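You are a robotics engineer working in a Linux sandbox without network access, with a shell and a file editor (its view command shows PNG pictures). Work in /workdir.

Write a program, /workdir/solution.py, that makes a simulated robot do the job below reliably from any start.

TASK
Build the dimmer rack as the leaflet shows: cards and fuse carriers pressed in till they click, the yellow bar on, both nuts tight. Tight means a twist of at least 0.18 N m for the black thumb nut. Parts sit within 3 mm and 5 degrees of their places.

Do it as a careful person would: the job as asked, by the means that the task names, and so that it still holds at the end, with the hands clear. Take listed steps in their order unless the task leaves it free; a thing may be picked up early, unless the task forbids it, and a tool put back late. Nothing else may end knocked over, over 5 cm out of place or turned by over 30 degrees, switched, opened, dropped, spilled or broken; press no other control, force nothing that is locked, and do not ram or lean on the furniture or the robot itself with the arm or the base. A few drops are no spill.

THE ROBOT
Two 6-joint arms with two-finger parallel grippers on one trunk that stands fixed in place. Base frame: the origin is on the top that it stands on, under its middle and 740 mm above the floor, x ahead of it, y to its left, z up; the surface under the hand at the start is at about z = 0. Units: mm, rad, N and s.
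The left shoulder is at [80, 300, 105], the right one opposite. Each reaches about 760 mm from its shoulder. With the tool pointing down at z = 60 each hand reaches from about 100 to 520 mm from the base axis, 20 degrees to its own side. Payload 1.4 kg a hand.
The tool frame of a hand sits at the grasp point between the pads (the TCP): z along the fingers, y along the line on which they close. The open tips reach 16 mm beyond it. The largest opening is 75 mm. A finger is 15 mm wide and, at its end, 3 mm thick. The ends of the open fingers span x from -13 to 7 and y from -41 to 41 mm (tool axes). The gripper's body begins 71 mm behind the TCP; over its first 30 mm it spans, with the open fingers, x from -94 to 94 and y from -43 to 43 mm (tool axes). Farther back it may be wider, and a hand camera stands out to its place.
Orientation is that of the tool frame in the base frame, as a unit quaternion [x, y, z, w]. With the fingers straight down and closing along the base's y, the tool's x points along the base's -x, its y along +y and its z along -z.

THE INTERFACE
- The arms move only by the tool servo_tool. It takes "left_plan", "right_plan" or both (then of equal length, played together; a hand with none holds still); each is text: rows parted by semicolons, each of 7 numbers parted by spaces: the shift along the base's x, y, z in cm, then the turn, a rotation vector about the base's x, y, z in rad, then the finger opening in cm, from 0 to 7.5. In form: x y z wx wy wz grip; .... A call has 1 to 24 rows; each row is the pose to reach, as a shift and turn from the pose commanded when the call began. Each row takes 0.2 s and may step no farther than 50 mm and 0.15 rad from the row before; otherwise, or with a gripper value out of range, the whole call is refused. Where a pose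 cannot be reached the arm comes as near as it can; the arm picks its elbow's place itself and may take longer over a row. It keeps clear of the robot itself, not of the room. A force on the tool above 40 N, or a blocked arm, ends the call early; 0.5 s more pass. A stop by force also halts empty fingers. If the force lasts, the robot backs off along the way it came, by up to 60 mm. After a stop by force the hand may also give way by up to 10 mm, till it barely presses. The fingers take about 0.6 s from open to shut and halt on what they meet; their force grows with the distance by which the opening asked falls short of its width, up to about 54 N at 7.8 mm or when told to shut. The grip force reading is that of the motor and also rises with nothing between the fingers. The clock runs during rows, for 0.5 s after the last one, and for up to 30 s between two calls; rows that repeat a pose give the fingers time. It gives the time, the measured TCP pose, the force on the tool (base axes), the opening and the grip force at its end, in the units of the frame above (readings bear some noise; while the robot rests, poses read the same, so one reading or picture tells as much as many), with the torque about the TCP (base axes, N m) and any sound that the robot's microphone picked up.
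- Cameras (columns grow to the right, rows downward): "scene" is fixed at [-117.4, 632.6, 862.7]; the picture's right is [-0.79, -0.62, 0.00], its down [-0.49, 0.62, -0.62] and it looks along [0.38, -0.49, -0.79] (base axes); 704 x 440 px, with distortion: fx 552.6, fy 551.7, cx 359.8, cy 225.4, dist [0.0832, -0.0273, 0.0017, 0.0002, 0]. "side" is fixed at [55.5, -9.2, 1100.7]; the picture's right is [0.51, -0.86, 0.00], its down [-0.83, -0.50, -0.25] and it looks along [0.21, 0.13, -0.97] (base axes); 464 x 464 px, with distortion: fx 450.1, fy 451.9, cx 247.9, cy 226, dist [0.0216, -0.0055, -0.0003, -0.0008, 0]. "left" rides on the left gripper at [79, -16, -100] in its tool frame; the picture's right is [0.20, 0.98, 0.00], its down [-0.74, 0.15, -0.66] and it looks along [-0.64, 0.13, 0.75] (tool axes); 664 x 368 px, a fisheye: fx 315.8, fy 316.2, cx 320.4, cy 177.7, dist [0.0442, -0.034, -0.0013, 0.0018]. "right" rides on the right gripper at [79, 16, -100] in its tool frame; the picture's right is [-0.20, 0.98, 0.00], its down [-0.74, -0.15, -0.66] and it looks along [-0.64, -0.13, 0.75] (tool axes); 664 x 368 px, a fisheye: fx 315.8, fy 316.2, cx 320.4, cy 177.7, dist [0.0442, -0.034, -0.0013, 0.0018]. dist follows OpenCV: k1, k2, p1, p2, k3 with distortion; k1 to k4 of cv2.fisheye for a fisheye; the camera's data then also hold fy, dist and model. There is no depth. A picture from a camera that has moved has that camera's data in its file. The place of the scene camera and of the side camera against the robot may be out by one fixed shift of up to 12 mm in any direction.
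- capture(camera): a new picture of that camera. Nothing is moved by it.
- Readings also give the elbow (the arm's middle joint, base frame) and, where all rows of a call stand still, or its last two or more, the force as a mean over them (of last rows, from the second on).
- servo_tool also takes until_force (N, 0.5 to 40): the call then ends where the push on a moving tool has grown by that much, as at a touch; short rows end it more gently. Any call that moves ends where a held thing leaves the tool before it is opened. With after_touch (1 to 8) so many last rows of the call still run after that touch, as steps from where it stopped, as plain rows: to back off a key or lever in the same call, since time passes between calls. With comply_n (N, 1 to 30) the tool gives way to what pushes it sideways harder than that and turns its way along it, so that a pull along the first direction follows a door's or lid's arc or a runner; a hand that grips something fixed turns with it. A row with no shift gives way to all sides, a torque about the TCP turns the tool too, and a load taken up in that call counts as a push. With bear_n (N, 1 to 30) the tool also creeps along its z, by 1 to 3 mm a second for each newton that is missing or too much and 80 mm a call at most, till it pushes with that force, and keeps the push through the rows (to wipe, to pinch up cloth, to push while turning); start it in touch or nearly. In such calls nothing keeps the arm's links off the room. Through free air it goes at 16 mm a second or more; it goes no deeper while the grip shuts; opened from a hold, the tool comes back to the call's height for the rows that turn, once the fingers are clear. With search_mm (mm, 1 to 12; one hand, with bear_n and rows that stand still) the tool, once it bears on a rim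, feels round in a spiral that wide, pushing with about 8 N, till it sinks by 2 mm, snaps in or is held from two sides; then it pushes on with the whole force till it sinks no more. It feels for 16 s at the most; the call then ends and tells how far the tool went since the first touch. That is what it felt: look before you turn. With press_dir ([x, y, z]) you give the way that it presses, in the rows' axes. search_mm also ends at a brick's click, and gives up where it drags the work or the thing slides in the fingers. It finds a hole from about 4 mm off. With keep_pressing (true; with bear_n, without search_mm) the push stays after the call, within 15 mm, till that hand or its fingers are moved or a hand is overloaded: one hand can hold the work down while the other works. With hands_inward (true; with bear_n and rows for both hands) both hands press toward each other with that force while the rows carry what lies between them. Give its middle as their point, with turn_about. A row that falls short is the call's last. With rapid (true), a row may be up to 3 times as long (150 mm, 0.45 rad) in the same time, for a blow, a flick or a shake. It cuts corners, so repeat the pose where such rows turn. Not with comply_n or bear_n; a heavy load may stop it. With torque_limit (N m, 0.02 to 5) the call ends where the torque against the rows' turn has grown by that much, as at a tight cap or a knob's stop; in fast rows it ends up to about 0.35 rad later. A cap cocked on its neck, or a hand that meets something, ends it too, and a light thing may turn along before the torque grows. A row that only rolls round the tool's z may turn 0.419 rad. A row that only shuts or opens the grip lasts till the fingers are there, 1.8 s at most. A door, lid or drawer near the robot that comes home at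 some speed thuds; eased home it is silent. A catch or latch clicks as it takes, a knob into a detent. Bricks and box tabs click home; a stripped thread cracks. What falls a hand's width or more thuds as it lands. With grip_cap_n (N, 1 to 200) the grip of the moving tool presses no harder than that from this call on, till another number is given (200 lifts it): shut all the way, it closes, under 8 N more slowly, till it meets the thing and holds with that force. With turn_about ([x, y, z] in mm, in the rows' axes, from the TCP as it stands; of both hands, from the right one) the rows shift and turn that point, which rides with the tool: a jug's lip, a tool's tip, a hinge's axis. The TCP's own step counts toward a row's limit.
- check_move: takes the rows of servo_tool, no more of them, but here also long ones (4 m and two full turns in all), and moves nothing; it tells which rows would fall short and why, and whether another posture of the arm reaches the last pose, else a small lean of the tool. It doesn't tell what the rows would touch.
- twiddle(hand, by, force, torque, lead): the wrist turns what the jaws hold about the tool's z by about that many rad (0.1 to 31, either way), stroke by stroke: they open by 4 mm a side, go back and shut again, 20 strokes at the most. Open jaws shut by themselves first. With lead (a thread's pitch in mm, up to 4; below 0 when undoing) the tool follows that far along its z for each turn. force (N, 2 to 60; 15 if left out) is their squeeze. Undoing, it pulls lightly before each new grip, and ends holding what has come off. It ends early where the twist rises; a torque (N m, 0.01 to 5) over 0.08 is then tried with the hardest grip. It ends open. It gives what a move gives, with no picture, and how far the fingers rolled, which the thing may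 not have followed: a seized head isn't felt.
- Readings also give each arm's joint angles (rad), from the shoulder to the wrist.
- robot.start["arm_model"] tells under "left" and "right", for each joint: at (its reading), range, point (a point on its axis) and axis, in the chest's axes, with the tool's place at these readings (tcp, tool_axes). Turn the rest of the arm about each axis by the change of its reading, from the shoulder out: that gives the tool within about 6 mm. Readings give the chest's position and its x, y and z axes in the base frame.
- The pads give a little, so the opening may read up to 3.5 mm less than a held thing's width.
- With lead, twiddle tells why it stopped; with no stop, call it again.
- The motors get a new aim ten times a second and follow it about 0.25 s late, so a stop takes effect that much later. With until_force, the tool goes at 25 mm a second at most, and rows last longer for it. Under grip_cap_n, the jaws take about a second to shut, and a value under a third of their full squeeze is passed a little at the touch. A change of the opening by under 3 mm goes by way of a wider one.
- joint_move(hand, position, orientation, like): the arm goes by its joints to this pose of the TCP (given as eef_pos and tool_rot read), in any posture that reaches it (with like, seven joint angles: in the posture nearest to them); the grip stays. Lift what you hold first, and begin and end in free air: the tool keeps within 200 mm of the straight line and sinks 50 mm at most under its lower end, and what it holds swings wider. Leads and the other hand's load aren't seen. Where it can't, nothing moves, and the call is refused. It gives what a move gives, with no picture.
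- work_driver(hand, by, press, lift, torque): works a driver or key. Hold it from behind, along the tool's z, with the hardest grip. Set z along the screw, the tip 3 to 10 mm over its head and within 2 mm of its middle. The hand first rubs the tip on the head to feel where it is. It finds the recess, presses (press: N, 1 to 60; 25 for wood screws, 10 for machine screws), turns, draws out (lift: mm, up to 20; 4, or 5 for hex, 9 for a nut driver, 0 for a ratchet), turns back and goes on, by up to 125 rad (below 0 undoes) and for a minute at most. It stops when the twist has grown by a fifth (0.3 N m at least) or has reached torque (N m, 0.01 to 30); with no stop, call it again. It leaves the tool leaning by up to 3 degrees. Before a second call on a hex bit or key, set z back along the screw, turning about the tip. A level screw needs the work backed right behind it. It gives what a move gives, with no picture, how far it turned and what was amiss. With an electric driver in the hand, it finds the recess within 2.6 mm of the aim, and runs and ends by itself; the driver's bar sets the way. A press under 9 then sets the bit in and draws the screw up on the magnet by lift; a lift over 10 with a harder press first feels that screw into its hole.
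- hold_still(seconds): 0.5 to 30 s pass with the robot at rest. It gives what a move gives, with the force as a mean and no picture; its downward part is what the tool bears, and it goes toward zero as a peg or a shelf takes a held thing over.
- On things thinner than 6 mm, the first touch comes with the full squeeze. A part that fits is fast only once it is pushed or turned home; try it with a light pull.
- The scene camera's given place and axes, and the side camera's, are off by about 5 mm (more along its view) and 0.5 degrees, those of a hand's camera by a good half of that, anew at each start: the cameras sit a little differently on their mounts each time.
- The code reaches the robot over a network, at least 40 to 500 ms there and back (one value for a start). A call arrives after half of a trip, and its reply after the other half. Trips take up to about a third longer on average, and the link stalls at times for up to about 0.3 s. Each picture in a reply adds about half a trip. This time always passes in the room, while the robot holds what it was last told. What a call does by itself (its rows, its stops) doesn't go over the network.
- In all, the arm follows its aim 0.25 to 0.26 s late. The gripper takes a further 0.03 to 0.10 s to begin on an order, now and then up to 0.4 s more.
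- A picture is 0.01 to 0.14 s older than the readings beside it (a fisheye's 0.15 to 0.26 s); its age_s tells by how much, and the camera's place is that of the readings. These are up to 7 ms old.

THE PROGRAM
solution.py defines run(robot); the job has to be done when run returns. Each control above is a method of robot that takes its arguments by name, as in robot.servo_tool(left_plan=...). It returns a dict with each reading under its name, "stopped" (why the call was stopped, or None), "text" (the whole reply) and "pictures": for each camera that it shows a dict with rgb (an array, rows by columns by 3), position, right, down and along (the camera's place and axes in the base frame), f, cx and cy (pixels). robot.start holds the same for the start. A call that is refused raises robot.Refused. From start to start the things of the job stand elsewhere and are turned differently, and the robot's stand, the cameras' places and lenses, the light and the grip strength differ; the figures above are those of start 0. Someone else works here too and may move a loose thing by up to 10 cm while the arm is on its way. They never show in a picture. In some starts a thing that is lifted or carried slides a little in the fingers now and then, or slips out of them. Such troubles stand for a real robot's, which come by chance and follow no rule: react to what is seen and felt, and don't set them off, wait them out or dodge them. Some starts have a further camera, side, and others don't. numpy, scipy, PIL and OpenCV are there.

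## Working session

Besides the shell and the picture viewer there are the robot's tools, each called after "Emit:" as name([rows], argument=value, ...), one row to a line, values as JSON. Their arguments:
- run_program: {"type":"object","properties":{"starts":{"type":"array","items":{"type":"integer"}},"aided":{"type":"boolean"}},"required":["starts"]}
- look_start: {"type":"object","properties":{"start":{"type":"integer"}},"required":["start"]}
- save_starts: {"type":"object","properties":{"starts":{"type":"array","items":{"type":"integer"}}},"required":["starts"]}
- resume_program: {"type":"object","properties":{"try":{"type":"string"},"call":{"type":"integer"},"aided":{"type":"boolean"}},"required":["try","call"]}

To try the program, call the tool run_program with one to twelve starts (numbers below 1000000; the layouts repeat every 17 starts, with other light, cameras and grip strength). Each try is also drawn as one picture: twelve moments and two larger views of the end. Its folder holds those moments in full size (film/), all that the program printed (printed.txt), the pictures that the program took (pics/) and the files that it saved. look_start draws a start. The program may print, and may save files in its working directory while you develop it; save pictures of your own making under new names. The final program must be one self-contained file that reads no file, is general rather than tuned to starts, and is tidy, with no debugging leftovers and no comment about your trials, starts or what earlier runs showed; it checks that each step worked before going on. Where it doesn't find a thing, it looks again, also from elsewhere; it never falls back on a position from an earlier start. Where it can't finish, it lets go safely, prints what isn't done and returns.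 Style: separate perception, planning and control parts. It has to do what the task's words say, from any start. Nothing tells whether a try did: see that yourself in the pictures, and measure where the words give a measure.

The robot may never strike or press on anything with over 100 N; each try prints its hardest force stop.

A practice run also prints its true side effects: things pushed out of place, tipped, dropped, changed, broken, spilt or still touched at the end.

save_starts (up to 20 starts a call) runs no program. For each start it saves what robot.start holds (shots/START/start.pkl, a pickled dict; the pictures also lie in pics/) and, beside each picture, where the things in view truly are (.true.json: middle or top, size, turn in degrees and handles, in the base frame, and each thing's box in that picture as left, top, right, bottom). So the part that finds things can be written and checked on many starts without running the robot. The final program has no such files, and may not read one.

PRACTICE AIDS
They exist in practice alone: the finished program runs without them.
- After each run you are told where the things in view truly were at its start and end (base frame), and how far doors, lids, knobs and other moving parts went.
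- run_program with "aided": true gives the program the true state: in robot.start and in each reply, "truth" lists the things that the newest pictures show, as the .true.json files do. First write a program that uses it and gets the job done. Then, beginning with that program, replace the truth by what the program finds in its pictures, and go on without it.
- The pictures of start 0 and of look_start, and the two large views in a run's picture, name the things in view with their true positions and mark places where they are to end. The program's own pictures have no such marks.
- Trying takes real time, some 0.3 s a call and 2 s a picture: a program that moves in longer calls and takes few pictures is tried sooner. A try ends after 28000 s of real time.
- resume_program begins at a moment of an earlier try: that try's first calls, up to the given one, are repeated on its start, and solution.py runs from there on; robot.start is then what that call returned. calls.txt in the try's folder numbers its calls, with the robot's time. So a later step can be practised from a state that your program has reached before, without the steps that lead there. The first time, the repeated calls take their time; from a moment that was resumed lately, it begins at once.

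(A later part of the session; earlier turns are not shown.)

```bash
cd /workdir; cat src/j_fit.py src/e_scene.py
```

```text
# =====================================================================================
# The job, part 3: fitting the parts
# =====================================================================================

PRESS_FORCES = (7.0, 12.0, 16.0, 20.0, 24.0, 27.0)
PITCH, RUN_SQUEEZE = 1.0, 35.0
SEATED_TORQUE, TIGHT_TORQUE, NUT_STIFFNESS = 0.15, 0.28, 0.7


class Place:
    """Where a part belongs. Above that: where it meets the rim of its hole, and where it rests before it is pressed or
    screwed home. Also the room that a hand takes there."""

    def __init__(self, name, kind, at, rim, rest):
        self.name, self.kind, self.T, self.rim, self.rest = name, kind, shift(*at), rim, rest
        self.leeway = Leeway(rim + 9.0, FINGER_PLAY, 14.0) if kind == "nut" else Leeway(rim + 14.0, 6.0, 35.0)

    def offset(self, T):
        """How far the top of a part is beside this place at the most, and how far above it."""
        top = SHAPES[self.kind].high[:, 2].max()
        ends = np.array([(0.0, y, top) for _, y in STUDS] if self.kind == "bar" else [(0.0, 0.0, top)])
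        points = apply(T, ends) - self.T[:3, 3]
        return np.linalg.norm(abs(points[:, :2]) - abs(ends[:, :2]), axis=1).max(), points[:, 2].max() - top

    def holds(self, T):
        """Whether a part at a pose has gone into this place, if not all the way."""
        beside, above = self.offset(T)
        return (beside < 4 and above < min(self.rest + 8, self.rim - 1) and T[2, 2] > 0.97
                and (self.kind not in CARDS or T[0, 0] > 0.9))


def slot(number, kind):
    return Place("the %s in slot %d" % (kind, number), kind, (SLOT_X, SLOT_Y[number - 1], SEAT_Z),
                 GUIDE_TOP - SEAT_Z - 8, 6.5)


STEPS = [[slot(3, "control card"), slot(1, "power card")],
         [slot(number, "triac card") for number in (2, 4, 5)],
         [Place("fuse carrier %d" % (k + 1), "fuse carrier", (x, y, SOCKET_TOP - 22), 22.0, 6.5)
          for k, (x, y) in enumerate(SOCKETS)],
         [Place("the bar", "bar", (STUDS[0][0], 0, RACK_TOP), STUD_TOP - RACK_TOP, 0.0)],
         [Place("nut %d" % (k + 1), "nut", (x, y, RACK_TOP + 10.5), STUD_TOP - RACK_TOP - 10.5, 6.0)
          for k, (x, y) in enumerate(STUDS)]]
PLACES = [place for step in STEPS for place in step]


class Fitter(Handler):
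    """Brings held parts into their places and makes them fast."""

    def views(self, arm, hands):
        views = [self.scene.look(hand) for hand in hands]
        return [view for view in views if view.sighting or view.hand == arm.hand]

    def height(self, arm, place):
        return place.offset(self.scene.pose_of(arm.load))[1]

    def hover(self, arm, T, hands):
        """Holds a part still at a pose, as the cameras see it."""
        for _ in range(3):
            arm.centre(T @ inv(arm.hold))
            self.check_hold(arm, self.views(arm, hands), 1.0, 0.03)
            off = apply(inv(T) @ self.scene.pose_of(arm.load), arm.load.body.corners) - arm.load.body.corners
            log('      hover', six(inv(T) @ self.scene.pose_of(arm.load)) * [1, 1, 1, 57, 57, 57])  # DEV
            if np.abs(off).max() < 1.8:
                break

    def enter(self, arm, place, T, hands, radius):
        """Feels the part into its hole and down to where it rests. Tells whether it has got there."""
        def tool_at(height):
            return moved(T, height * EZ) @ inv(arm.hold)

        if place.kind not in CARDS:
            arm.stir(tool_at(place.rim), 5.0, radius, 1 / STUDS[0][1] if place.kind == "bar" else 0.0)
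        arm.line(tool_at(max(place.rim - 11, place.rest - 2)), 15.0)
        log('      entered', place.offset(self.scene.pose_of(arm.load)), 'rim', place.rim, 'F', arm.force, true_near(arm))  # DEV
        if place.kind == "nut":
            self.check_hold(arm, self.views(arm, hands), 1.0, 0.03)
            beside, above = place.offset(self.scene.pose_of(arm.load))
            log('      nut seen', beside, above)  # DEV
            return beside < 1.8 and above < place.rest + 2
        if self.height(arm, place) > place.rim - 6:
            return False
        arm.line(tool_at(place.rest + 8), 40.0, until_force=10)
        arm.stir(tool_at(place.rest + 3), 5.0, 1.0, 0.0)
        log('      rests', place.offset(self.scene.pose_of(arm.load)), 'F', arm.force, true_near(arm))  # DEV
        return self.height(arm, place) < place.rest + 7

    def press(self, arm, part):
        """Bears down on a part, harder and harder till it clicks."""
        clicks = arm.clicks
        for force in PRESS_FORCES[:1 if part.kind == "bar" else None]:
            stopped = arm.push(force)
            log('      pressed', force, (0, arm.tool[2, 3]), 'F', arm.force, true_near(arm))  # DEV
            if stopped or arm.clicks > clicks:
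                break
        if not stopped:
            arm.push(force / 3)
        arm.push(0.0)
        part.clicked |= arm.clicks > clicks

    def fit(self, route):
        scene, arm, part, place = self.scene, self.arms[route.hand], route.part, route.place
        T, hands = route.tool @ arm.hold, [arm.hand]

        def look():
            views = self.watch(arm, place)
            hands.extend(view.hand for view in views)
            return views + [scene.look(arm.hand)]

        self.carry(arm, moved(route.tool, place.leeway.rise * EZ), look)
        try:
            for radius in (2.5, 2.5, 4.0, 3.0):
                self.hover(arm, moved(T, (place.rim + 5) * EZ), hands)
                if self.enter(arm, place, T, hands, radius):
                    break
                arm.line(moved(T, (place.rim + 7) * EZ) @ inv(arm.hold), 25.0)
            else:
                part.bad_grips.append(inv(arm.hold))
                arm.held_by = (arm.held_by[0], False)
                raise Trouble("%s doesn't go in" % place.name)
        except Trouble:
            arm.line(moved(T, place.leeway.rise * EZ) @ inv(arm.hold), 25.0)
            raise
        if part.kind != "nut":
            self.press(arm, part)
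        self.let_go(arm, place.leeway)
        above = self.confirm(part, place, moved(T, place.rest * (not part.clicked) * EZ), self.views(arm, hands))
        part.fast = (part.clicked or part.kind == "bar") and above < 2.5

    def confirm(self, part, place, T, views):
        """Makes sure that a part that has been let go is in its place, about at a pose. Gives its height there."""
        part.T, part.information, part.place = T, spring_at(part.body.middle, 1.5, 0.02), None
        seen = self.scene.locate(part, views, 2.0, 0.02)
        log('      confirm', place.name, seen, place.offset(part.T), part.clicked, true_near(None, part.T[:3, 3]))  # DEV
        if not seen or not place.holds(part.T):
            raise Trouble("%s hasn't stayed in" % place.name, self.scene.middle_of(part))
        above = place.offset(part.T)[1]
        part.T, part.place = pose(T[:3, :3], apply(place.T, above * (above > 2.5) * EZ)), place
        return above

    def press_home(self, part):
        """Presses a part that is in its place home with the fingertips. If it won't go, it has to be fitted anew."""
        place = part.place
        touch = plan_touch(self.scene.models, part, np.zeros((1, 3)), [0.0], self.scene.things([part]))
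        if touch:
            arm = self.arms[touch[0]]
            self.touch(arm, part, touch[1])
            self.press(arm, part)
            arm.line(moved(arm.aimed_tool, TOUCH_RISE * EZ), 40.0)
        T = pose(part.T[:3, :3], place.T[:3, 3]) if part.clicked else part.T
        part.fast = self.confirm(part, place, T, self.look_round([part], 2)) < 2.5 or part.clicked
        if not part.fast:
            part.place, part.stuck = None, True
            raise Trouble("%s doesn't go home" % place.name)

    def run_down(self, arm, tools, drags):
        """Turns a gripped nut along some tool poses. Tells whether it has met the bar."""
        if arm.follow(arm.joints(tools[1:]), 1.13, torque_limit=SEATED_TORQUE):
            return True
        drags.append(arm.torque[2])
        return drags[-1] - np.median(drags) > SEATED_TORQUE

    def tighten(self, arm, tools, drags):
        """Turns a gripped nut in ever smaller steps. Tells whether the wrist has felt that it is tight."""
        at, twists = 0.0, [0.0, 0.0]
        while min(twists[-2:]) < TIGHT_TORQUE:
            at += np.clip(0.7 * (TIGHT_TORQUE - twists[-1]) / NUT_STIFFNESS, 0.015, 0.2) / STROKE_STEP
            if at > len(tools) - 1 or len(twists) > 30 or not gap_suits(arm.gap, NUT_WIDTH):
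                return False
            arm.follow([arm.joints(blend(tools[int(at)], tools[math.ceil(at)], at % 1))], 0.5, rest=2)
            twists.append(arm.torque[2] - np.median(drags))
            log('      twist %.2f at %.2f' % (twists[-1], at * STROKE_STEP), true_near(arm))  # DEV
        return True

    def stroke(self, arm, tools, seated, drags):
        """Grips a nut, runs it down or tightens it, opens and turns back.
        Tells whether it has had the nut, how far it has turned and whether that is done."""
        arm.settle(tools[0], 1.5, 2)
        arm.grip(0.0, grip_cap_n=200 if seated else RUN_SQUEEZE)
        gripped = gap_suits(arm.gap, NUT_WIDTH)
        done = gripped and (self.tighten if seated else self.run_down)(arm, moved(tools, -1.5 * EZ), drags)
        last = np.argmin(gap_between(tools, arm.tool)[1])
        log('      stroke', 'gap', arm.gap, 'angle', last, 'M', arm.torque, 'F', arm.force, done, true_near(arm))  # DEV
        arm.grip(NUT_WIDTH + FINGER_PLAY, grip_cap_n=200)
        arm.follow(arm.joints(tools[last::-1]), 1.13)
        return gripped, last * STROKE_STEP, done

    def screw(self, part):
        """Runs a nut down its stud, stroke by stroke, and tightens it."""
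        scene, place = self.scene, part.place
        hand, tools = plan_strokes(scene.models, place, scene.things([part]))
        arm, height, middle = self.arms[hand], place.offset(part.T)[1], len(tools) // 2
        sunk = PITCH * STROKE_STEP * np.arange(len(tools))[:, None] / (2 * math.pi)
        log('   strokes', hand, len(tools), tools[0][:3, 2], true_near(None, part.T[:3, 3]))  # DEV
        self.park(self.arms[other_hand(hand)])
        self.travel_to(arm, moved(tools[middle], (height + place.leeway.back) * EZ), NUT_WIDTH + FINGER_PLAY)
        scene.look(hand)
        arm.line(moved(tools[middle], height * EZ), 30.0, until_force=12)
        arm.follow(arm.joints(moved(tools[middle::-1], height * EZ)))
        gripped, seated, tight, drags, left = True, False, False, [0.05], 2 * math.pi * (height + 3) / PITCH
        while gripped and left > 0 and not tight:
            gripped, angle, done = self.stroke(arm, moved(tools, (height - sunk) * EZ), seated, drags)
            seated, tight = done, seated and done
            left, height = left - max(angle, 1.0), max(height - PITCH * angle / (2 * math.pi), 0.0)
        arm.follow(arm.joints(moved(tools[:middle + 1], height * EZ)))
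        arm.line(moved(arm.aimed_tool, place.leeway.back * EZ), 40.0)
        above = self.confirm(part, place, moved(place.T, height * EZ), [scene.look(hand)])
        part.fast = tight and above < 2.5
        if left <= 0 and above > place.rest - 1.5:
            part.place, part.stuck = None, True
        if not part.fast:
            raise Trouble("%s isn't tight yet" % place.name)


# =====================================================================================
# Perception, part 4: the scene as it is believed to be, and looking at it
# =====================================================================================

BOARD_GUESS = (360.0, 0.0, 0.0)
BENCH_LOW, BENCH_HIGH = np.array([-340.0, -570.0, 6.0]), np.array([215.0, 560.0, 130.0])


def hold_information(hold, slide, twist):
    """How firmly a held part's pose is known, if it may have slid and twisted so much between the pads."""
    to_tool = shift(z=-PAD_Z) @ hold
    lever = np.array([six(to_tool @ small(1e-3 * row) @ inv(to_tool)) for row in np.eye(6)]).T / 1e-3
    return lever.T @ np.diag(np.array([slide, 0.7, slide, 0.02, twist, 0.02]) ** -2.0) @ lever


class Part:
    """A part, its pose, how firmly that is known (as an information matrix), and how far it has got."""

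    def __init__(self, kind, T, information):
        self.kind, self.body, self.T, self.information = kind, SHAPES[kind], T, information
        self.place, self.bad_grips, self.drags = None, [], 0
        self.unsure = self.clicked = self.fast = self.stuck = self.set_aside = False


class Scene:
    """The arms, the parts found so far, and room that is kept clear because it hasn't been seen yet."""

    def __init__(self, robot):
        self.rng, self.arms, self.parts = np.random.default_rng(0), {}, []
        self.models = {hand: ArmModel(hand, shift(*-np.array(BOARD_GUESS))) for hand in HANDS}
        for hand in HANDS:
            self.arms[hand] = Arm(robot, hand, self.models[hand], self.arms)
        self.lens = {hand: Lens(robot.start["pictures"][hand]) for hand in HANDS}
        self.white, self.leaflet, self.unseen, self.masks = {}, [], [], {}

    def holder(self, part):
        return next((arm for arm in self.arms.values() if arm.load is part), None)

    def pose_of(self, part):
        arm = self.holder(part)
        return arm.tool @ arm.hold if arm else part.T

    def middle_of(self, part):
        return apply(self.pose_of(part), part.body.middle)

    def lying(self):
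        """The parts that are neither held nor in a place."""
        return [part for part in self.parts if not part.place and not self.holder(part)]

    def loose(self, without=()):
        """The leaflet and the parts, as bodies with poses."""
        return self.leaflet + [(part.body, self.pose_of(part)) for part in self.parts if part not in without]

    def things(self, without=()):
        """All but the arms."""
        return FLOOR + [(STAND, self.models["left"].base)] + self.loose(without)

    def obstacles(self, hand, without=()):
        other = self.arms[other_hand(hand)]
        return (self.things(list(without) + [self.arms[hand].load]) + self.unseen
                + other.model.things(other.q, other.gap))

    def missing(self):
        return {kind: count - sum(part.kind == kind for part in self.parts) for kind, count in KIT.items()}

    def free_cells(self, hand, gap):
        """How far each cell of a camera's picture is from its border and from its own gripper (0 to 1)."""
        key = (hand, round(gap / 3))
        if key not in self.masks:
            lens, mount = self.lens[hand], self.models[hand].mount
            depth = cast(gripper_things(ORIGIN, gap), mount[:3, 3], lens.cell_rays.reshape(-1, 3) @ mount[:3, :3].T)[0]
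            room = ndimage.distance_transform_edt(np.isinf(depth).reshape(lens.cell_used.shape) & lens.cell_used)
            self.masks[key] = np.clip((room - 3) / 16, 0, 1)
        return self.masks[key]

    def snap(self, hand):
        """A new view, placed by the arm's model alone."""
        rgb = np.array(self.arms[hand].picture()["rgb"], np.uint8)
        view = View(rgb, self.lens[hand], hand, {h: (arm.q, arm.gap) for h, arm in self.arms.items()})
        view.white = self.white.get(hand)
        place_view(view, self.models)
        return view

    def look(self, hand):
        """A new view, checked against the fixture; the arm's model learns from it."""
        view, model = self.snap(hand), self.models[hand]
        share = sight_fixture(view, self.loose(), (8, 5, 3, 2) if len(model.sightings) < 8 else (5, 3, 2))
        if view.sighting:
            log('      look', hand, 'share %.2f' % share, 'off', six(inv(view.camera) @ view.sighting[0]) * [1, 1, 1, 57, 57, 57])  # DEV
            model.sightings.append(sighting_row(view))
            model.refit()
            place_view(view, self.models)
        return view

    def calibrate(self, views):
        """Finds the fixture and first models of the arms from a few views. Tells whether it has."""
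        def set_white():
            for hand in HANDS:
                self.white[hand] = board_white([v for v in views if v.hand == hand])
            for view in views:
                view.white = self.white[view.hand]

        set_white()
        search_fixture(views, self.models, self.rng)
        for reaches in ((14, 9, 5, 3), (6, 4, 3, 2)):
            for view in views:
                view.sighting = None
                place_view(view, self.models)
            set_white()
            shares = [sight_fixture(view, [], reaches) for view in views]
            for hand, model in self.models.items():
                model.sightings = [sighting_row(v) for v in views if v.hand == hand and v.sighting]
                if model.sightings:
                    model.refit()
        for view in views:
            place_view(view, self.models)
        return np.median(shares) > 0.4 and min(len(model.sightings) for model in self.models.values()) >= 2

    def find_missing(self, views, low=BENCH_LOW, high=BENCH_HIGH):
        """Adds the missing parts that the views show within a box."""
        for view in views:
            place_view(view, self.models)
        clues = [Evidence(view, FLOOR) for view in views]
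        self.leaflet = self.leaflet or [(LEAFLET, find_leaflet(clues, self.rng))]
        for guess in find_parts(clues, self.missing(), self.loose(), np.maximum(low, BENCH_LOW),
                                np.minimum(high, BENCH_HIGH), self.rng):
            self.parts.append(Part(guess.kind, guess.T, guess.information))
            log('   found', guess.kind, self.middle_of(self.parts[-1]), 'tilt %.0f gain %.2f share %.2f' % (np.degrees(np.arccos(guess.T[2, 2])), guess.gain, guess.share))  # DEV

    def rivals(self, part, clues, others, mm):
        """Guesses for a part that has been moved a little, or has slid in the hand."""
        T, middle, arm = self.pose_of(part), part.body.middle, self.holder(part)
        if arm:
            poses = slid_poses(part.kind, T, arm.tool @ shift(z=PAD_Z), max(mm, 0.7), clues, self.rng)
            return [Guess(part.kind, P, clues, others, loosened(hold_information(inv(arm.tool) @ P, 3.0, 0.1),
                                                                spring_at(middle, mm, 0.01))) for P in poses]
        steps = np.r_[np.zeros((1, 6)), self.rng.normal(0, 1, (200, 6)) * np.repeat([4, 0.15], 3)]
        poses = search_poses(part.kind, T @ shift(*middle) @ small(steps) @ shift(*-middle), clues, self.rng)
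        return [Guess(part.kind, P, clues, others, rest=T if gap_between(P, T)[1] < 0.3 else P) for P in poses]

    def locate(self, part, views, mm=0.7, rad=0.012):
        """Measures a part anew; it is thought to have stayed put within so much.
        Gives False if the views should show it and don't."""
        T, others, middle, arm = self.pose_of(part), self.loose([part]), part.body.middle, self.holder(part)
        clues = [Evidence(view, FLOOR + others) for view in views]
        if support(part.kind, T[None], clues)[1, 0] < 30:
            log('      hidden', part.kind)  # DEV
            return True
        first = Guess(part.kind, T, clues, others, loosened(part.information, spring_at(middle, mm, rad)),
                      reaches=(9, 6, 4, 2.5, 2)[mm < 2.5:])
        log('      locate', part.kind, 'gain %.2f share %.2f cells %d' % (first.gain, first.share, first.cells), 'by', about(middle) @ six(inv(T) @ first.T) * [1, 1, 1, 57, 57, 57])  # DEV
        rivals = [] if first.sound and first.share > 0.7 else self.rivals(part, clues, others, mm)
        if part.kind in ROUND and not arm:
            rivals.append(Guess(part.kind, flipped(part.kind, first.T), clues, others))
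        guess = max([first] + [rival for rival in rivals if rival.sound or rival.T[:3, 2] @ T[:3, 2] > 0.95],
                    key=lambda guess: guess.merit + 0.2 * abs(guess.merit) * (guess is first))
        guess is first or log('      again ', part.kind, 'gain %.2f share %.2f cells %d' % (guess.gain, guess.share, guess.cells), 'by', about(middle) @ six(inv(T) @ guess.T) * [1, 1, 1, 57, 57, 57])  # DEV
        part.unsure = not guess.likely
        if part.unsure:
            return False
        if part.kind in ROUND:
            guess.T = pose(frame(guess.T[:3, 2], T[:3, 1]), guess.T[:3, 3])
        part.T, part.information = guess.T, guess.information
        if arm:
            arm.hold = inv(arm.tool) @ guess.T
        return True

    def strays(self, view, point):
        """The parts lying near a point that a view doesn't show as it should."""
        near = [part for part in self.lying() if np.linalg.norm(self.middle_of(part) - point) < 130]
        weighed = [support(part.kind, part.T[None], [Evidence(view, FLOOR + self.loose([part]))])[:, 0] for part in near]
        log('      strays', [(part.kind, round(gain / (cells + 10), 2), round(cells)) for part, (gain, cells) in zip(near, weighed)])  # DEV
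        return [part for part, (gain, cells) in zip(near, weighed) if cells > 100 and gain < 0.6 * cells]

    def lying_on(self, part):
        """The parts that would be lifted with this one."""
        points, eye = apply(part.T, SKINS[part.kind][1].points), self.middle_of(part) + 3000 * EZ
        span = np.linalg.norm(points - eye, axis=1)
        return [other for other in self.lying() if other is not part
                and (cast([(other.body, other.T)], eye, unit(points - eye))[0] < span - 1).sum() > 5]
```

```bash
cd /workdir; cat src/a_base.py; cat dev/point.py dev/lg.sh dev/build.py; ls dev tmp runs | head -150
```

```text
import collections
import functools
import math

import cv2
import numpy as np
from scipy import ndimage
from scipy.sparse.csgraph import dijkstra
from scipy.spatial import ConvexHull
from scipy.spatial.transform import Rotation

# =====================================================================================
# Geometry helpers (mm, rad; poses are 4 x 4 matrices)
# =====================================================================================

EX, EY, EZ = np.eye(3)
ORIGIN = np.eye(4)
HANDS = ("left", "right")


def other_hand(hand):
    return "right" if hand == "left" else "left"


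def unit(v):
    v = np.asarray(v, float)
    return v / np.maximum(np.linalg.norm(v, axis=-1, keepdims=True), 1e-12)


def rot(vector):
    return Rotation.from_rotvec(np.asarray(vector, float)).as_matrix()


def rotvec(matrix):
    return Rotation.from_matrix(matrix).as_rotvec()


def pose(R=np.eye(3), p=(0.0, 0.0, 0.0)):
    R, p = np.asarray(R, float), np.asarray(p, float)
    T = np.zeros(np.broadcast_shapes(R.shape[:-2], p.shape[:-1]) + (4, 4))
    T[..., :3, :3], T[..., :3, 3], T[..., 3, 3] = R, p, 1.0
    return T


def shift(x=0.0, y=0.0, z=0.0):
    return pose(p=(x, y, z))


def spin(axis, angle):
    return pose(rot(np.multiply.outer(angle, axis)))


def inv(T):
    R = np.swapaxes(T[..., :3, :3], -1, -2)
    return pose(R, -(R @ T[..., :3, 3:])[..., 0])


def apply(T, points):
    """Points (n x 3) moved by a pose, or by each of a stack of poses."""
    points = np.asarray(points, float)
    if points.ndim == 1:
        return T[..., :3, :3] @ points + T[..., :3, 3]
    return points @ np.swapaxes(T[..., :3, :3], -1, -2) + T[..., None, :3, 3]


def moved(T, by):
    """The pose shifted along the axes that it is given in."""
    return pose(T[..., :3, :3], T[..., :3, 3] + by)


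def small(step):
    """The pose for a shift and a rotation vector, given as six numbers."""
    step = np.asarray(step, float)
    return pose(rot(step[..., 3:].reshape(-1, 3)).reshape(step.shape[:-1] + (3, 3)), step[..., :3])


def six(T):
    return np.concatenate([T[..., :3, 3], rotvec(T[..., :3, :3].reshape(-1, 3, 3)).reshape(T.shape[:-2] + (3,))], -1)


def frame(z, y_hint):
    """Axes with the given z and a y as near to the hint as can be."""
    z = unit(z)
    x = unit(np.cross(y_hint, z))
    return np.stack([x, np.cross(z, x), np.broadcast_to(z, x.shape)], axis=-1)


def gap_between(A, B):
    """Distance and angle between two poses."""
    cosine = ((A[..., :3, :3] * B[..., :3, :3]).sum(axis=(-1, -2)) - 1) / 2
    return np.linalg.norm(A[..., :3, 3] - B[..., :3, 3], axis=-1), np.arccos(np.clip(cosine, -1, 1))


def blend(A, B, share):
    turn = rotvec(B[:3, :3] @ A[:3, :3].T)
    share = np.asarray(share, float)
    return pose(rot(np.multiply.outer(share, turn)) @ A[:3, :3],
                A[:3, 3] + np.multiply.outer(share, B[:3, 3] - A[:3, 3]))


# =====================================================================================
# Arm kinematics. Both arms use one convention: yaw, three pitches, wrist yaw, roll.
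# =====================================================================================

ARM_BASE = {"left": np.array([60.0, 300.0, 105.0]), "right": np.array([60.0, -300.0, 105.0])}
SHOULDER_OUT, UPPER_ARM, FOREARM, WRIST_LINK = 20.0, 264.0, (245.0, 60.0), 74.0
WRIST_TO_TCP = np.array([44.0, 0.0, 166.3])
TOOL_AT_ZERO = np.array([[0.0, 0.0, 1.0], [0.0, 1.0, 0.0], [-1.0, 0.0, 0.0]])
JOINT_LOW = np.array([-2.5, -1.5359, -1.5359, -1.5359, -1.5359, -2.0595])
JOINT_HIGH = np.array([2.5, 2.0595, 1.4835, 1.5359, 1.5359, 2.0595])


def axis_turn(axis, angle):
    c, s = np.cos(angle), np.sin(angle)
    i, j = (axis + 1) % 3, (axis + 2) % 3
    R = np.zeros(np.shape(angle) + (3, 3))
    R[..., axis, axis], R[..., i, i], R[..., j, j], R[..., i, j], R[..., j, i] = 1.0, c, c, -s, s
    return R


def arm_chain(hand, q):
    """Shoulder, elbow, forearm end and wrist points, the joint axes and the tool's pose."""
    q = np.asarray(q, float)
    R1 = axis_turn(2, q[..., 0])
    R2 = R1 @ axis_turn(1, q[..., 1])
    R3 = R2 @ axis_turn(1, q[..., 2])
    R4 = R3 @ axis_turn(1, q[..., 3])
    R5 = R4 @ axis_turn(2, q[..., 4])
    tool = R5 @ axis_turn(0, q[..., 5]) @ TOOL_AT_ZERO
    shoulder = ARM_BASE[hand] + SHOULDER_OUT * R1[..., 0]
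    elbow = shoulder + UPPER_ARM * R2[..., 2]
    fore = elbow + FOREARM[0] * R3[..., 0] + FOREARM[1] * R3[..., 2]
    wrist = fore + WRIST_LINK * R4[..., 0]
    points = np.stack([shoulder, elbow, fore, wrist], axis=-2)
    axes = np.stack([R1[..., 2], R1[..., 1], R1[..., 1], R1[..., 1], R4[..., 2], R5[..., 0]], axis=-2)
    return points, axes, pose(tool, wrist + tool @ WRIST_TO_TCP)


def forward(hand, q):
    return arm_chain(hand, q)[2]


def inverse(hand, T):
    """Joint angles for tool poses, and their least distance from a joint's end (below 0: out of reach)."""
    R = T[..., :3, :3]
    wrist = T[..., :3, 3] - R @ WRIST_TO_TCP - ARM_BASE[hand]
    yaw = np.arctan2(wrist[..., 1], wrist[..., 0])
    M = axis_turn(2, -yaw) @ R @ TOOL_AT_ZERO.T
    wrist_yaw = np.arcsin(np.clip(M[..., 1, 0], -1, 1))
    pitch = np.arctan2(-M[..., 2, 0], M[..., 0, 0])
    pitch = np.where(pitch < -2.0, pitch + 2 * math.pi, pitch)
    roll = np.arctan2(-M[..., 1, 2], M[..., 1, 1])
    out = np.hypot(wrist[..., 0], wrist[..., 1]) - SHOULDER_OUT - WRIST_LINK * np.cos(pitch)
    up = wrist[..., 2] + WRIST_LINK * np.sin(pitch)
    span, fore = np.hypot(out, up), math.hypot(*FOREARM)
    cosine = (span ** 2 - UPPER_ARM ** 2 - fore ** 2) / (2 * UPPER_ARM * fore)
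    bend = np.arccos(np.clip(cosine, -1, 1))
    shoulder = np.arctan2(out, up) - np.arctan2(fore * np.sin(bend), UPPER_ARM + fore * np.cos(bend))
    elbow = bend - math.atan2(FOREARM[0], FOREARM[1])
    q = np.stack([yaw, shoulder, elbow, pitch - shoulder - elbow, wrist_yaw, roll], axis=-1)
    margin = np.minimum(q - JOINT_LOW, JOINT_HIGH - q).min(axis=-1)
    return q, np.minimum(margin, np.where(cosine > 0.9, 3.0 * (0.96 - cosine), 1.0))


def gravity_torques(hand, q):
    """The torques (N m) with which the arm's own weight loads its joints."""
    points, axes, tool = arm_chain(hand, q)
    shoulder, elbow, fore, wrist = np.moveaxis(points, -2, 0)
    weights = [(11.8, (shoulder + elbow) / 2), (9.8, (elbow + fore) / 2), (3.9, fore), (3.9, wrist),
               (7.8, apply(tool, (30.0, 0.0, -100.0)))]
    levers = [sum(weight * (at - pivot) for weight, at in weights[first:]) for pivot, first in
              zip((shoulder, shoulder, elbow, fore, wrist, wrist), (0, 0, 1, 3, 4, 4))]
    return (np.cross(np.stack(levers, axis=-2), -EZ) * axes).sum(axis=-1) / 1000
exec(open('/workdir/dev/replay.py').read())
def checkpoint(*a): pass
def true_near(*a): return ''
def at(run,call):
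    D=pickle.load(open(f'/workdir/runs/{run}/dev.pkl','rb'));n=max(k for k in D['points'] if k<=call);S=D['points'][n]
    job=Job(Fake(0));sc=job.scene
    for h,m in sc.models.items():
        d=S['models'][h];m.stand=d['stand'];m.sightings=list(d['sightings']);m.finger_sighting=d['finger_sighting'];m.adopt(d['x'])
    sc.leaflet=[(LEAFLET,T) for T in S['leaflet']];sc.white=S['white'];sc.parts=[];sc.rng.bit_generator.state=S['rng']
    for d in S['parts']:
        p=Part(d['kind'],d['T'],d['information']);vars(p).update(d);p.place=next((q for q in PLACES if q.name==d['place']),None);sc.parts.append(p)
    for h,a in sc.arms.items():
        vars(a).update(S['arms'][h]);a.load=None if a.load is None else sc.parts[a.load];a.robot.T[h]=a.aim
    return job,sc,D
def nearest(sc,p): return min(sc.parts,key=lambda q:np.linalg.norm(sc.middle_of(q)[:2]-p[:2]))
def truth_parts(D,call,sc):
    t=[c[2]['truth'] for c in D['calls'][:call] if c[2].get('truth')][-1];B=sc.models['left'].stand
    return [(x['name'],apply(B,np.array(x['centre'])).round(),x['yaw'],x['tilt']) for x in t]
#!/bin/bash
# lg.sh RUN FROM TO [pattern]
awk -v a=$2 -v b=$3 '{c=substr($2,2)+0; if($2 ~ /^c[0-9]/ && c>=a && c<=b) print}' /workdir/runs/$1/dev.txt | grep -v 'CHECKPOINT' | grep "${4:-.}" | sed -E 's/^\[[0-9]+ //; s/ cpu[0-9]+\] +/ /; s/np\.float(32|64)\(([-0-9.e]{1,5})[-0-9e]*\)/\2/g; s/([0-9]\.[0-9]{2})[0-9]+/\1/g; s/servo_tool //; s/(left|right)_plan.: //; s/  +/ /g; s/; the commanded pose is now the measured one//' | cut -c1-${W:-210}
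# build.py [hooks] [extra ...] [START=word,word ...] [RUN@CALL[=word,word]]
import glob,sys,pickle,base64,zlib
src=''.join(open(f).read() for f in sorted(glob.glob('/workdir/src/*.py')))
if len(sys.argv)==1: src=''.join(l for l in src.splitlines(True) if '# DEV' not in l)
subsets={}
for a in sys.argv[1:]:
    if '@' in a:
        a,_,only=a.partition('=');run,n=a.split('@');S=pickle.load(open(f'/workdir/runs/{run}/dev.pkl','rb'))['points'][int(n)];S['n']=int(n);S['only']=only and only.split(',')
        src+='\nRESUME=%r\n'%base64.b64encode(zlib.compress(pickle.dumps(S)))
    elif '=' in a:
        s,w=a.split('=');st=pickle.load(open(f'/workdir/shots/{s}/start.pkl','rb'));subsets[tuple(round(v) for v in st['pictures']['scene']['position'])]=w.split(',')
if subsets: src+='\nSUBSETS=%r\n'%subsets
for a in sys.argv[1:]:
    if '@' not in a and '=' not in a: src+='\n\n'+open(f'/workdir/dev/{a}.py').read()
open('/workdir/solution.py','w').write(src)
compile(src,'solution.py','exec');print(len(src.splitlines()),'lines')
dev:
allfind.sh
ba.py
build.py
dry.py
ex1.py
ex2.py
ex3.py
ex4.py
ex5.py
ex6.py
exlib.py
explore_common.py
fake.py
findtest.py
fits.py
gauge.py
geo.py
geofit.py
hooks.py
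kfit.py
layouts.py
lg.sh
load.py
mos.py
mosaic.py
names.py
old
partdata.py
plot.py
point.py
relocate.py
replay.py
sheet.py
train.py
x_nut.py
x_self.py

runs:
003_start0
004_start0
004_start12
005_start0
006_start0
006_start11
007_start1
007_start14
007_start15
007_start2
007_start3
007_start4
007_start5
007_start6
007_start8
007_start9
008_start12
008_start2
008_start7
009_start12
009_start2
010_start2
011_start12
011_start2
012_start2
013_start2
014_start12
014_start2
015_start2
016_start2
017_start12
017_start19
017_start2
017_start7
017_start9
018_start0
018_start12
018_start2
018_start7
019_start2
020_start0
020_start1
020_start10
020_start11
020_start2
020_start3
020_start4
020_start5
020_start6
020_start7
020_start8
020_start9
021_start0
021_start1
021_start2
021_start3
022_start34
022_start36
022_start38
022_start39
022_start40
022_start43
022_start45
022_start46
022_start47
022_start48
022_start49
022_start50

tmp:
a.png
b.png
c.py
c1.py
c2.py
col.pkl
col.py
d1.py
e1.py
e2.py
e3.py
e4.py
e5.py
ed.py
f.txt
f1.txt
f2.txt
f3.py
f4.py
fing.py
found_006_start0.pkl
found_006_start11.pkl
found_007_start1.pkl
found_007_start15.pkl
found_007_start2.pkl
found_007_start3.pkl
found_007_start4.pkl
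found_007_start5.pkl
found_007_start6.pkl
found_007_start8.pkl
found_007_start9.pkl
g.py
g2.py
g3.py
g4.py
k0.py
k1.py
k2.py
l5.py
leaf_006_start0.pkl
leaf_006_start11.pkl
```

```bash
cd /workdir; W=260 dev/lg.sh 022_start36 505 530 | head -60; echo ------; W=220 dev/lg.sh 022_start47 55 66 | head -60
```

```text
c505 v153 left {'3} t 1030.3 F [1.0, 1.0, 0.8] Mz 0.01 gap 24.3 58.8 
c505 v153 entered (0.76, 5.87) rim 10.0 F [1. 1. 0.8] ('black', [307.0, 119.0, 127.0], -70.0, 0)
c506 v154 look left share 0.88 off [-0.2 -0.19 -0.6 -0.04 0.04 -0.01]
c507 v155 look right share 0.90 off [ 0.3 -0.63 1.41 -0.22 0. -0.07]
c507 v155 locate nut gain 1.98 share 0.76 cells 430 by [ 0.02 -0.35 0.25 -1.28 -0.91 0.02]
c507 v155 nut seen 0.54 6.17
c508 v155 left {'2} t 1032.4 F [0.67, -0.14, 0.49] Mz -0.01 gap 42.2 0.0 
c509 v155 left {'4} t 1033.9 F [0.1, 0.6, -0.5] Mz -0.04 gap 42.2 0.1 
c510 v156 look left share 0.85 off [-0.81 -0.24 -0.33 -0.05 -0. 0.14]
c511 v157 look right share 0.90 off [ 0.29 -0.52 1.15 -0.2 -0.01 -0.06]
c511 v157 locate nut gain 1.83 share 0.81 cells 504 by [ 0.01 -0.06 0.14 -0.94 -1.09 0.08]
c511 v157 confirm nut 1 True (0.14, 6.13) False ('black', [307.0, 119.0, 127.0], -70.0, 0)
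c511 v157 strokes left 32 [ 0. 0. -1.] ('black', [307.0, 119.0, 127.0], -70.0, 0)
c512 v157 right {'24} t 1038.0 F [0.2, -0.2, 0.2] Mz 0.02 gap 75.0 0.2 {'right hand out of reach, approached as far as the arm can': 'row 8 (row 8: the arm would meet the other arm; short by 30.0 mm and 0.07 rad)'}
c512 v157 TROUBLE the right arm can't draw back 
c512 v157 strokes left 32 [ 0. 0. -1.] ('black', [307.0, 119.0, 127.0], -70.0, 0)
c513 v157 right {'13} t 1039.0 F [0.0, 0.6, 0.3] Mz 0.01 gap 75.0 0.1 {'right hand out of reach, approached as far as the arm can': 'row 1 (row 1: the arm would meet the other arm; short by 20.0 mm and 0.07 rad)'}
c513 v157 TROUBLE the right arm can't draw back 
c513 v157 strokes left 32 [ 0. 0. -1.] ('black', [307.0, 119.0, 127.0], -70.0, 0)
c514 v157 right {'14} t 1040.0 F [-0.1, -0.1, 0.5] Mz 0.0 gap 75.0 0.0 {'right hand out of reach, approached as far as the arm can': 'row 1 (row 1: the arm would meet the other arm; short by 21.0 mm and 0.0 rad)'}
c514 v157 TROUBLE the right arm can't draw back 
c514 v157 strokes left 32 [ 0. 0. -1.] ('black', [307.0, 119.0, 127.0], -70.0, 0)
c515 v157 right {'14} t 1041.1 F [0.1, -0.2, -0.7] Mz 0.0 gap 75.0 0.0 {'right hand out of reach, approached as far as the arm can': 'row 1 (row 1: the arm would meet the other arm; short by 22.0 mm and 0.0 rad)'}
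c515 v157 TROUBLE the right arm can't draw back 
c515 v157 strokes left 32 [ 0. 0. -1.] ('black', [307.0, 119.0, 127.0], -70.0, 0)
c516 v157 right {'17} t 1042.2 F [-0.2, -0.1, 0.0] Mz 0.0 gap 75.0 0.1 {'right hand out of reach, approached as far as the arm can': 'row 1 (row 1: the arm would meet the other arm; short by 22.0 mm and 0.05 rad)'}
c516 v157 TROUBLE the right arm can't draw back 
c516 v157 strokes left 32 [ 0. 0. -1.] ('black', [307.0, 119.0, 127.0], -70.0, 0)
c517 v157 right {'14} t 1043.2 F [0.2, 1.8, -0.7] Mz 0.02 gap 75.0 0.0 {'right hand out of reach, approached as far as the arm can': 'row 1 (row 1: the arm would meet the other arm; short by 21.0 mm and 0.0 rad)'}
c517 v157 TROUBLE the right arm can't draw back 
c517 v157 strokes left 32 [ 0. 0. -1.] ('black', [307.0, 119.0, 127.0], -70.0, 0)
c518 v157 right {'13} t 1044.3 F [0.0, 0.1, -0.5] Mz -0.03 gap 75.0 0.0 {'right hand out of reach, approached as far as the arm can': 'row 1 (row 1: the arm would meet the other arm; short by 22.0 mm and 0.0 rad)'}
c518 v157 TROUBLE the right arm can't draw back 
c518 v157 strokes left 32 [ 0. 0. -1.] ('black', [307.0, 119.0, 127.0], -70.0, 0)
c519 v157 right {'14} t 1045.3 F [0.0, -0.3, -0.1] Mz 0.0 gap 75.0 0.0 {'right hand out of reach, approached as far as the arm can': 'row 1 (row 1: the arm would meet the other arm; short by 20.0 mm and 0.0 rad)'}
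c519 v157 TROUBLE the right arm can't draw back 
c519 v157 strokes left 32 [ 0. 0. -1.] ('black', [307.0, 119.0, 127.0], -70.0, 0)
c520 v157 right {'14} t 1046.3 F [-0.2, -0.1, 0.6] Mz 0.02 gap 75.0 0.1 {'right hand out of reach, approached as far as the arm can': 'row 1 (row 1: the arm would meet the other arm; short by 20.0 mm and 0.0 rad)'}
c520 v157 TROUBLE the right arm can't draw back 
c520 v157 strokes left 32 [ 0. 0. -1.] ('black', [307.0, 119.0, 127.0], -70.0, 0)
c521 v157 right {'13} t 1047.4 F [-0.7, 0.0, 0.4] Mz -0.01 gap 75.0 0.1 {'right hand out of reach, approached as far as the arm can': 'row 1 (row 1: the arm would meet the other arm; short by 17.0 mm and 0.07 rad)'}
c521 v157 TROUBLE the right arm can't draw back 
c521 v157 strokes left 32 [ 0. 0. -1.] ('black', [307.0, 119.0, 127.0], -70.0, 0)
c522 v157 right {'13} t 1048.5 F [0.4, 0.3, 0.0] Mz -0.02 gap 75.0 0.0 {'right hand out of reach, approached as far as the arm can': 'row 1 (row 1: the arm would meet the other arm; short by 22.0 mm and 0.05 rad)'}
c522 v157 TROUBLE the right arm can't draw back 
c522 v157 strokes left 32 [ 0. 0. -1.] ('black', [307.0, 119.0, 127.0], -70.0, 0)
c523 v157 right {'14} t 1049.7 F [0.2, 0.5, 0.0] Mz -0.02 gap 75.0 0.0 {'right hand out of reach, approached as far as the arm can': 'row 1 (row 1: the arm would meet the other arm; short by 21.0 mm and 0.0 rad)'}
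c523 v157 TROUBLE the right arm can't draw back 
c523 v157 strokes left 32 [ 0. 0. -1.] ('black', [307.0, 119.0, 127.0], -70.0, 0)
c524 v157 right {'14} t 1053.3 F [-0.3, -0.2, 1.8] Mz -0.03 gap 75.0 0.1 
c525 v157 left {'10} t 1056.1 F [-0.33, 0.36, -0.19] Mz 0.01 gap 42.2 0.2 
c526 v158 look left share 0.88 off [-0.24 -0.03 -0.12 -0.1 -0.21 0.08]
c527 v158 left {'5, 'until_force': 12} t 1058.2 F [0.3, 0.3, 0.2] Mz -0.02 gap 42.2 0.0 
c528 v158 left {'15} t 1061.8 F [0.4, 0.8, 0.3] Mz -0.03 gap 42.2 0.0 
c528 v158 settle [ 0.6 -0.13 -0.9 ]
c529 v158 left {'2, 'grip_cap_n': 35.0} t 1063.5 F [-0.04, -0.18, 0.22] Mz 0.0 gap 24.3 30.3 
c530 v158 left {'24, 'torque_limit': 0.15} t 1069.0 F [0.8, -0.8, 1.5] Mz 0.06 gap 24.3 30.3 
c530 v158 stroke gap 24.3 angle 31 M [0.11 0.17 0.06] F [ 0.8 -0.8 1.5] False ('black', [307.0, 119.0, 126.0], 113.0, 0)
------
c55 v19 right {'3} t 136.8 F [0.0, 1.1, -0.2] Mz -0.03 gap 17.8 0.0 
c55 v19 settle [-1.62 -0.01 -1.77]
c56 v19 right {'3} t 138.0 F [-0.8, -0.6, 0.3] Mz 0.04 gap 17.8 0.1 
c57 v19 right {'7, 'until_force': 12} t 140.0 F [-0.2, 0.8, -0.2] Mz -0.05 gap 17.8 0.1 
c57 v19 settle [1.83 1.39 4.07]
c58 v19 right {'3} t 141.2 F [-0.1, 0.6, 0.5] Mz 0.01 gap 17.8 0.0 
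c58 v19 settle [ 0.26 -0.32 -0.15]
c59 v19 right {'2} t 142.4 F [-0.19, -0.24, 0.69] Mz -0.02 gap 1.4 54.7 
c59 v19 gripped control card width 2.0 gap 1.4 off [ 0.17 -0.68 0.95 0.07 -0.06 -0.09]
c60 v19 right {'7} t 144.4 F [1.4, 0.2, -0.4] Mz 0.0 gap 1.4 55.0 
c61 v20 look right share 0.91 off [-0.26 -0.45 0.71 0.14 0.07 -0.01]
c61 v20 locate control card gain 2.41 share 0.92 cells 3214 by [ 0.25 0.64 -0.71 0.07 0.35 -0.04]
c61 v20 route control card [ -7.65 -296.66 50.57] held right lay the control card in slot 3 cost 5.7 w2@[-27. 9. 80.] z[ 0.3 -1. 0. ] x[-1. -0.3 -0. ] False [-198.89 210.11 31.64]
c61 v20 TROUBLE there is no free way for the right arm 
c61 v20 route control card [ -7.65 -296.66 50.57] held right lay the control card in slot 3 cost 5.8 w2@[-27. 9. 80.] z[ 0.3 -1. 0. ] x[-1. -0.3 -0. ] False [-272.55 -63.93 31.64]
c61 v20 TROUBLE there is no free way for the right arm 
c61 v20 route control card [ -7.65 -296.66 50.57] held right lay the control card in slot 3 cost 5.5 w2@[-27. 9. 80.] z[ 0.3 -1. 0. ] x[-1. -0.3 -0. ] False [-241.35 -85.33 31.64]
c61 v20 TROUBLE there is no free way for the right arm 
c61 v20 route control card [ -7.65 -296.66 50.57] held right lay the control card in slot 3 cost 5.7 w2@[-27. 9. 80.] z[ 0.3 -1. 0. ] x[-1. -0.3 -0. ] False [-244.59 -96.02 31.64]
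c61 v20 TROUBLE there is no free way for the right arm 
c61 v20 route control card [ -7.65 -296.66 50.57] held right lay the control card in slot 3 cost 4.7 w2@[-27. 9. 80.] z[ 0.3 -1. 0. ] x[-1. -0.3 -0. ] False [-212.54 196.42 31.64]
c61 v20 TROUBLE there is no free way for the right arm 
c61 v20 route control card [ -7.65 -296.66 50.57] held right lay the control card in slot 3 cost 4.8 w2@[-27. 9. 80.] z[ 0.3 -1. 0. ] x[-1. -0.3 -0. ] False [-205.82 230.5 31.64]
c61 v20 TROUBLE there is no free way for the right arm 
c61 v20 route control card [ -7.65 -296.66 50.57] held right lay the control card in slot 3 cost 5.7 w2@[-27. 9. 80.] z[ 0.3 -1. 0. ] x[-1. -0.3 -0. ] False [-202.9 191.19 31.64]
c61 v20 TROUBLE there is no free way for the right arm 
c61 v20 route control card [ -7.65 -296.66 50.57] held right lay the control card in slot 3 cost 5.3 w2@[-27. 9. 80.] z[ 0.3 -1. 0. ] x[-1. -0.3 -0. ] False [-192.64 245.12 31.64]
c61 v20 TROUBLE there is no free way for the right arm 
c61 v20 route control card [ -7.65 -296.66 50.57] held right lay the control card in slot 3 cost 5.7 w2@[-27. 9. 80.] z[ 0.3 -1. 0. ] x[-1. -0.3 -0. ] False [-185.33 194.62 31.64]
c61 v20 TROUBLE there is no free way for the right arm 
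c61 v20 route control card [ -7.65 -296.66 50.57] held right lay the control card in slot 3 cost 4.7 w2@[-27. 9. 80.] z[ 0.3 -1. 0. ] x[-1. -0.3 -0. ] False [-202.19 195.87 31.64]
c61 v20 TROUBLE there is no free way for the right arm 
c61 v20 route control card [ -7.65 -296.66 50.57] held right pass the control card in slot 3 cost 5.6 w2@[-27. 9. 80.] z[ 0.3 -1. 0. ] x[-1. -0.3 -0. ] w11@[18. 0. 90.] z[ 0.8 0. -0.6] x[-0.6 0. -0.8] [-47.08 85.19 287.4
c62 v20 right {'23} t 179.8 F [-1.01, -0.6, -2.29] Mz 0.04 gap 1.4 55.4 
c63 v21 look right share 0.90 off [ 1.37 0.09 0.77 -0.14 -0.15 0.13]
c63 v21 locate control card gain 2.33 share 0.89 cells 3217 by [ 0.71 0.81 -0.26 -0.01 0. 0.25]
c64 v21 left {'2} t 181.5 F [-0.16, -0.27, -0.86] Mz -0.02 gap 27.6 0.1 
c65 v21 left {'24} t 187.5 F [-0.6, 0.5, 0.4] Mz -0.01 gap 27.6 0.1 
c66 v21 left {'3} t 188.7 F [-0.08, -0.09, 0.41] Mz -0.01 gap 27.6 0.0 
```

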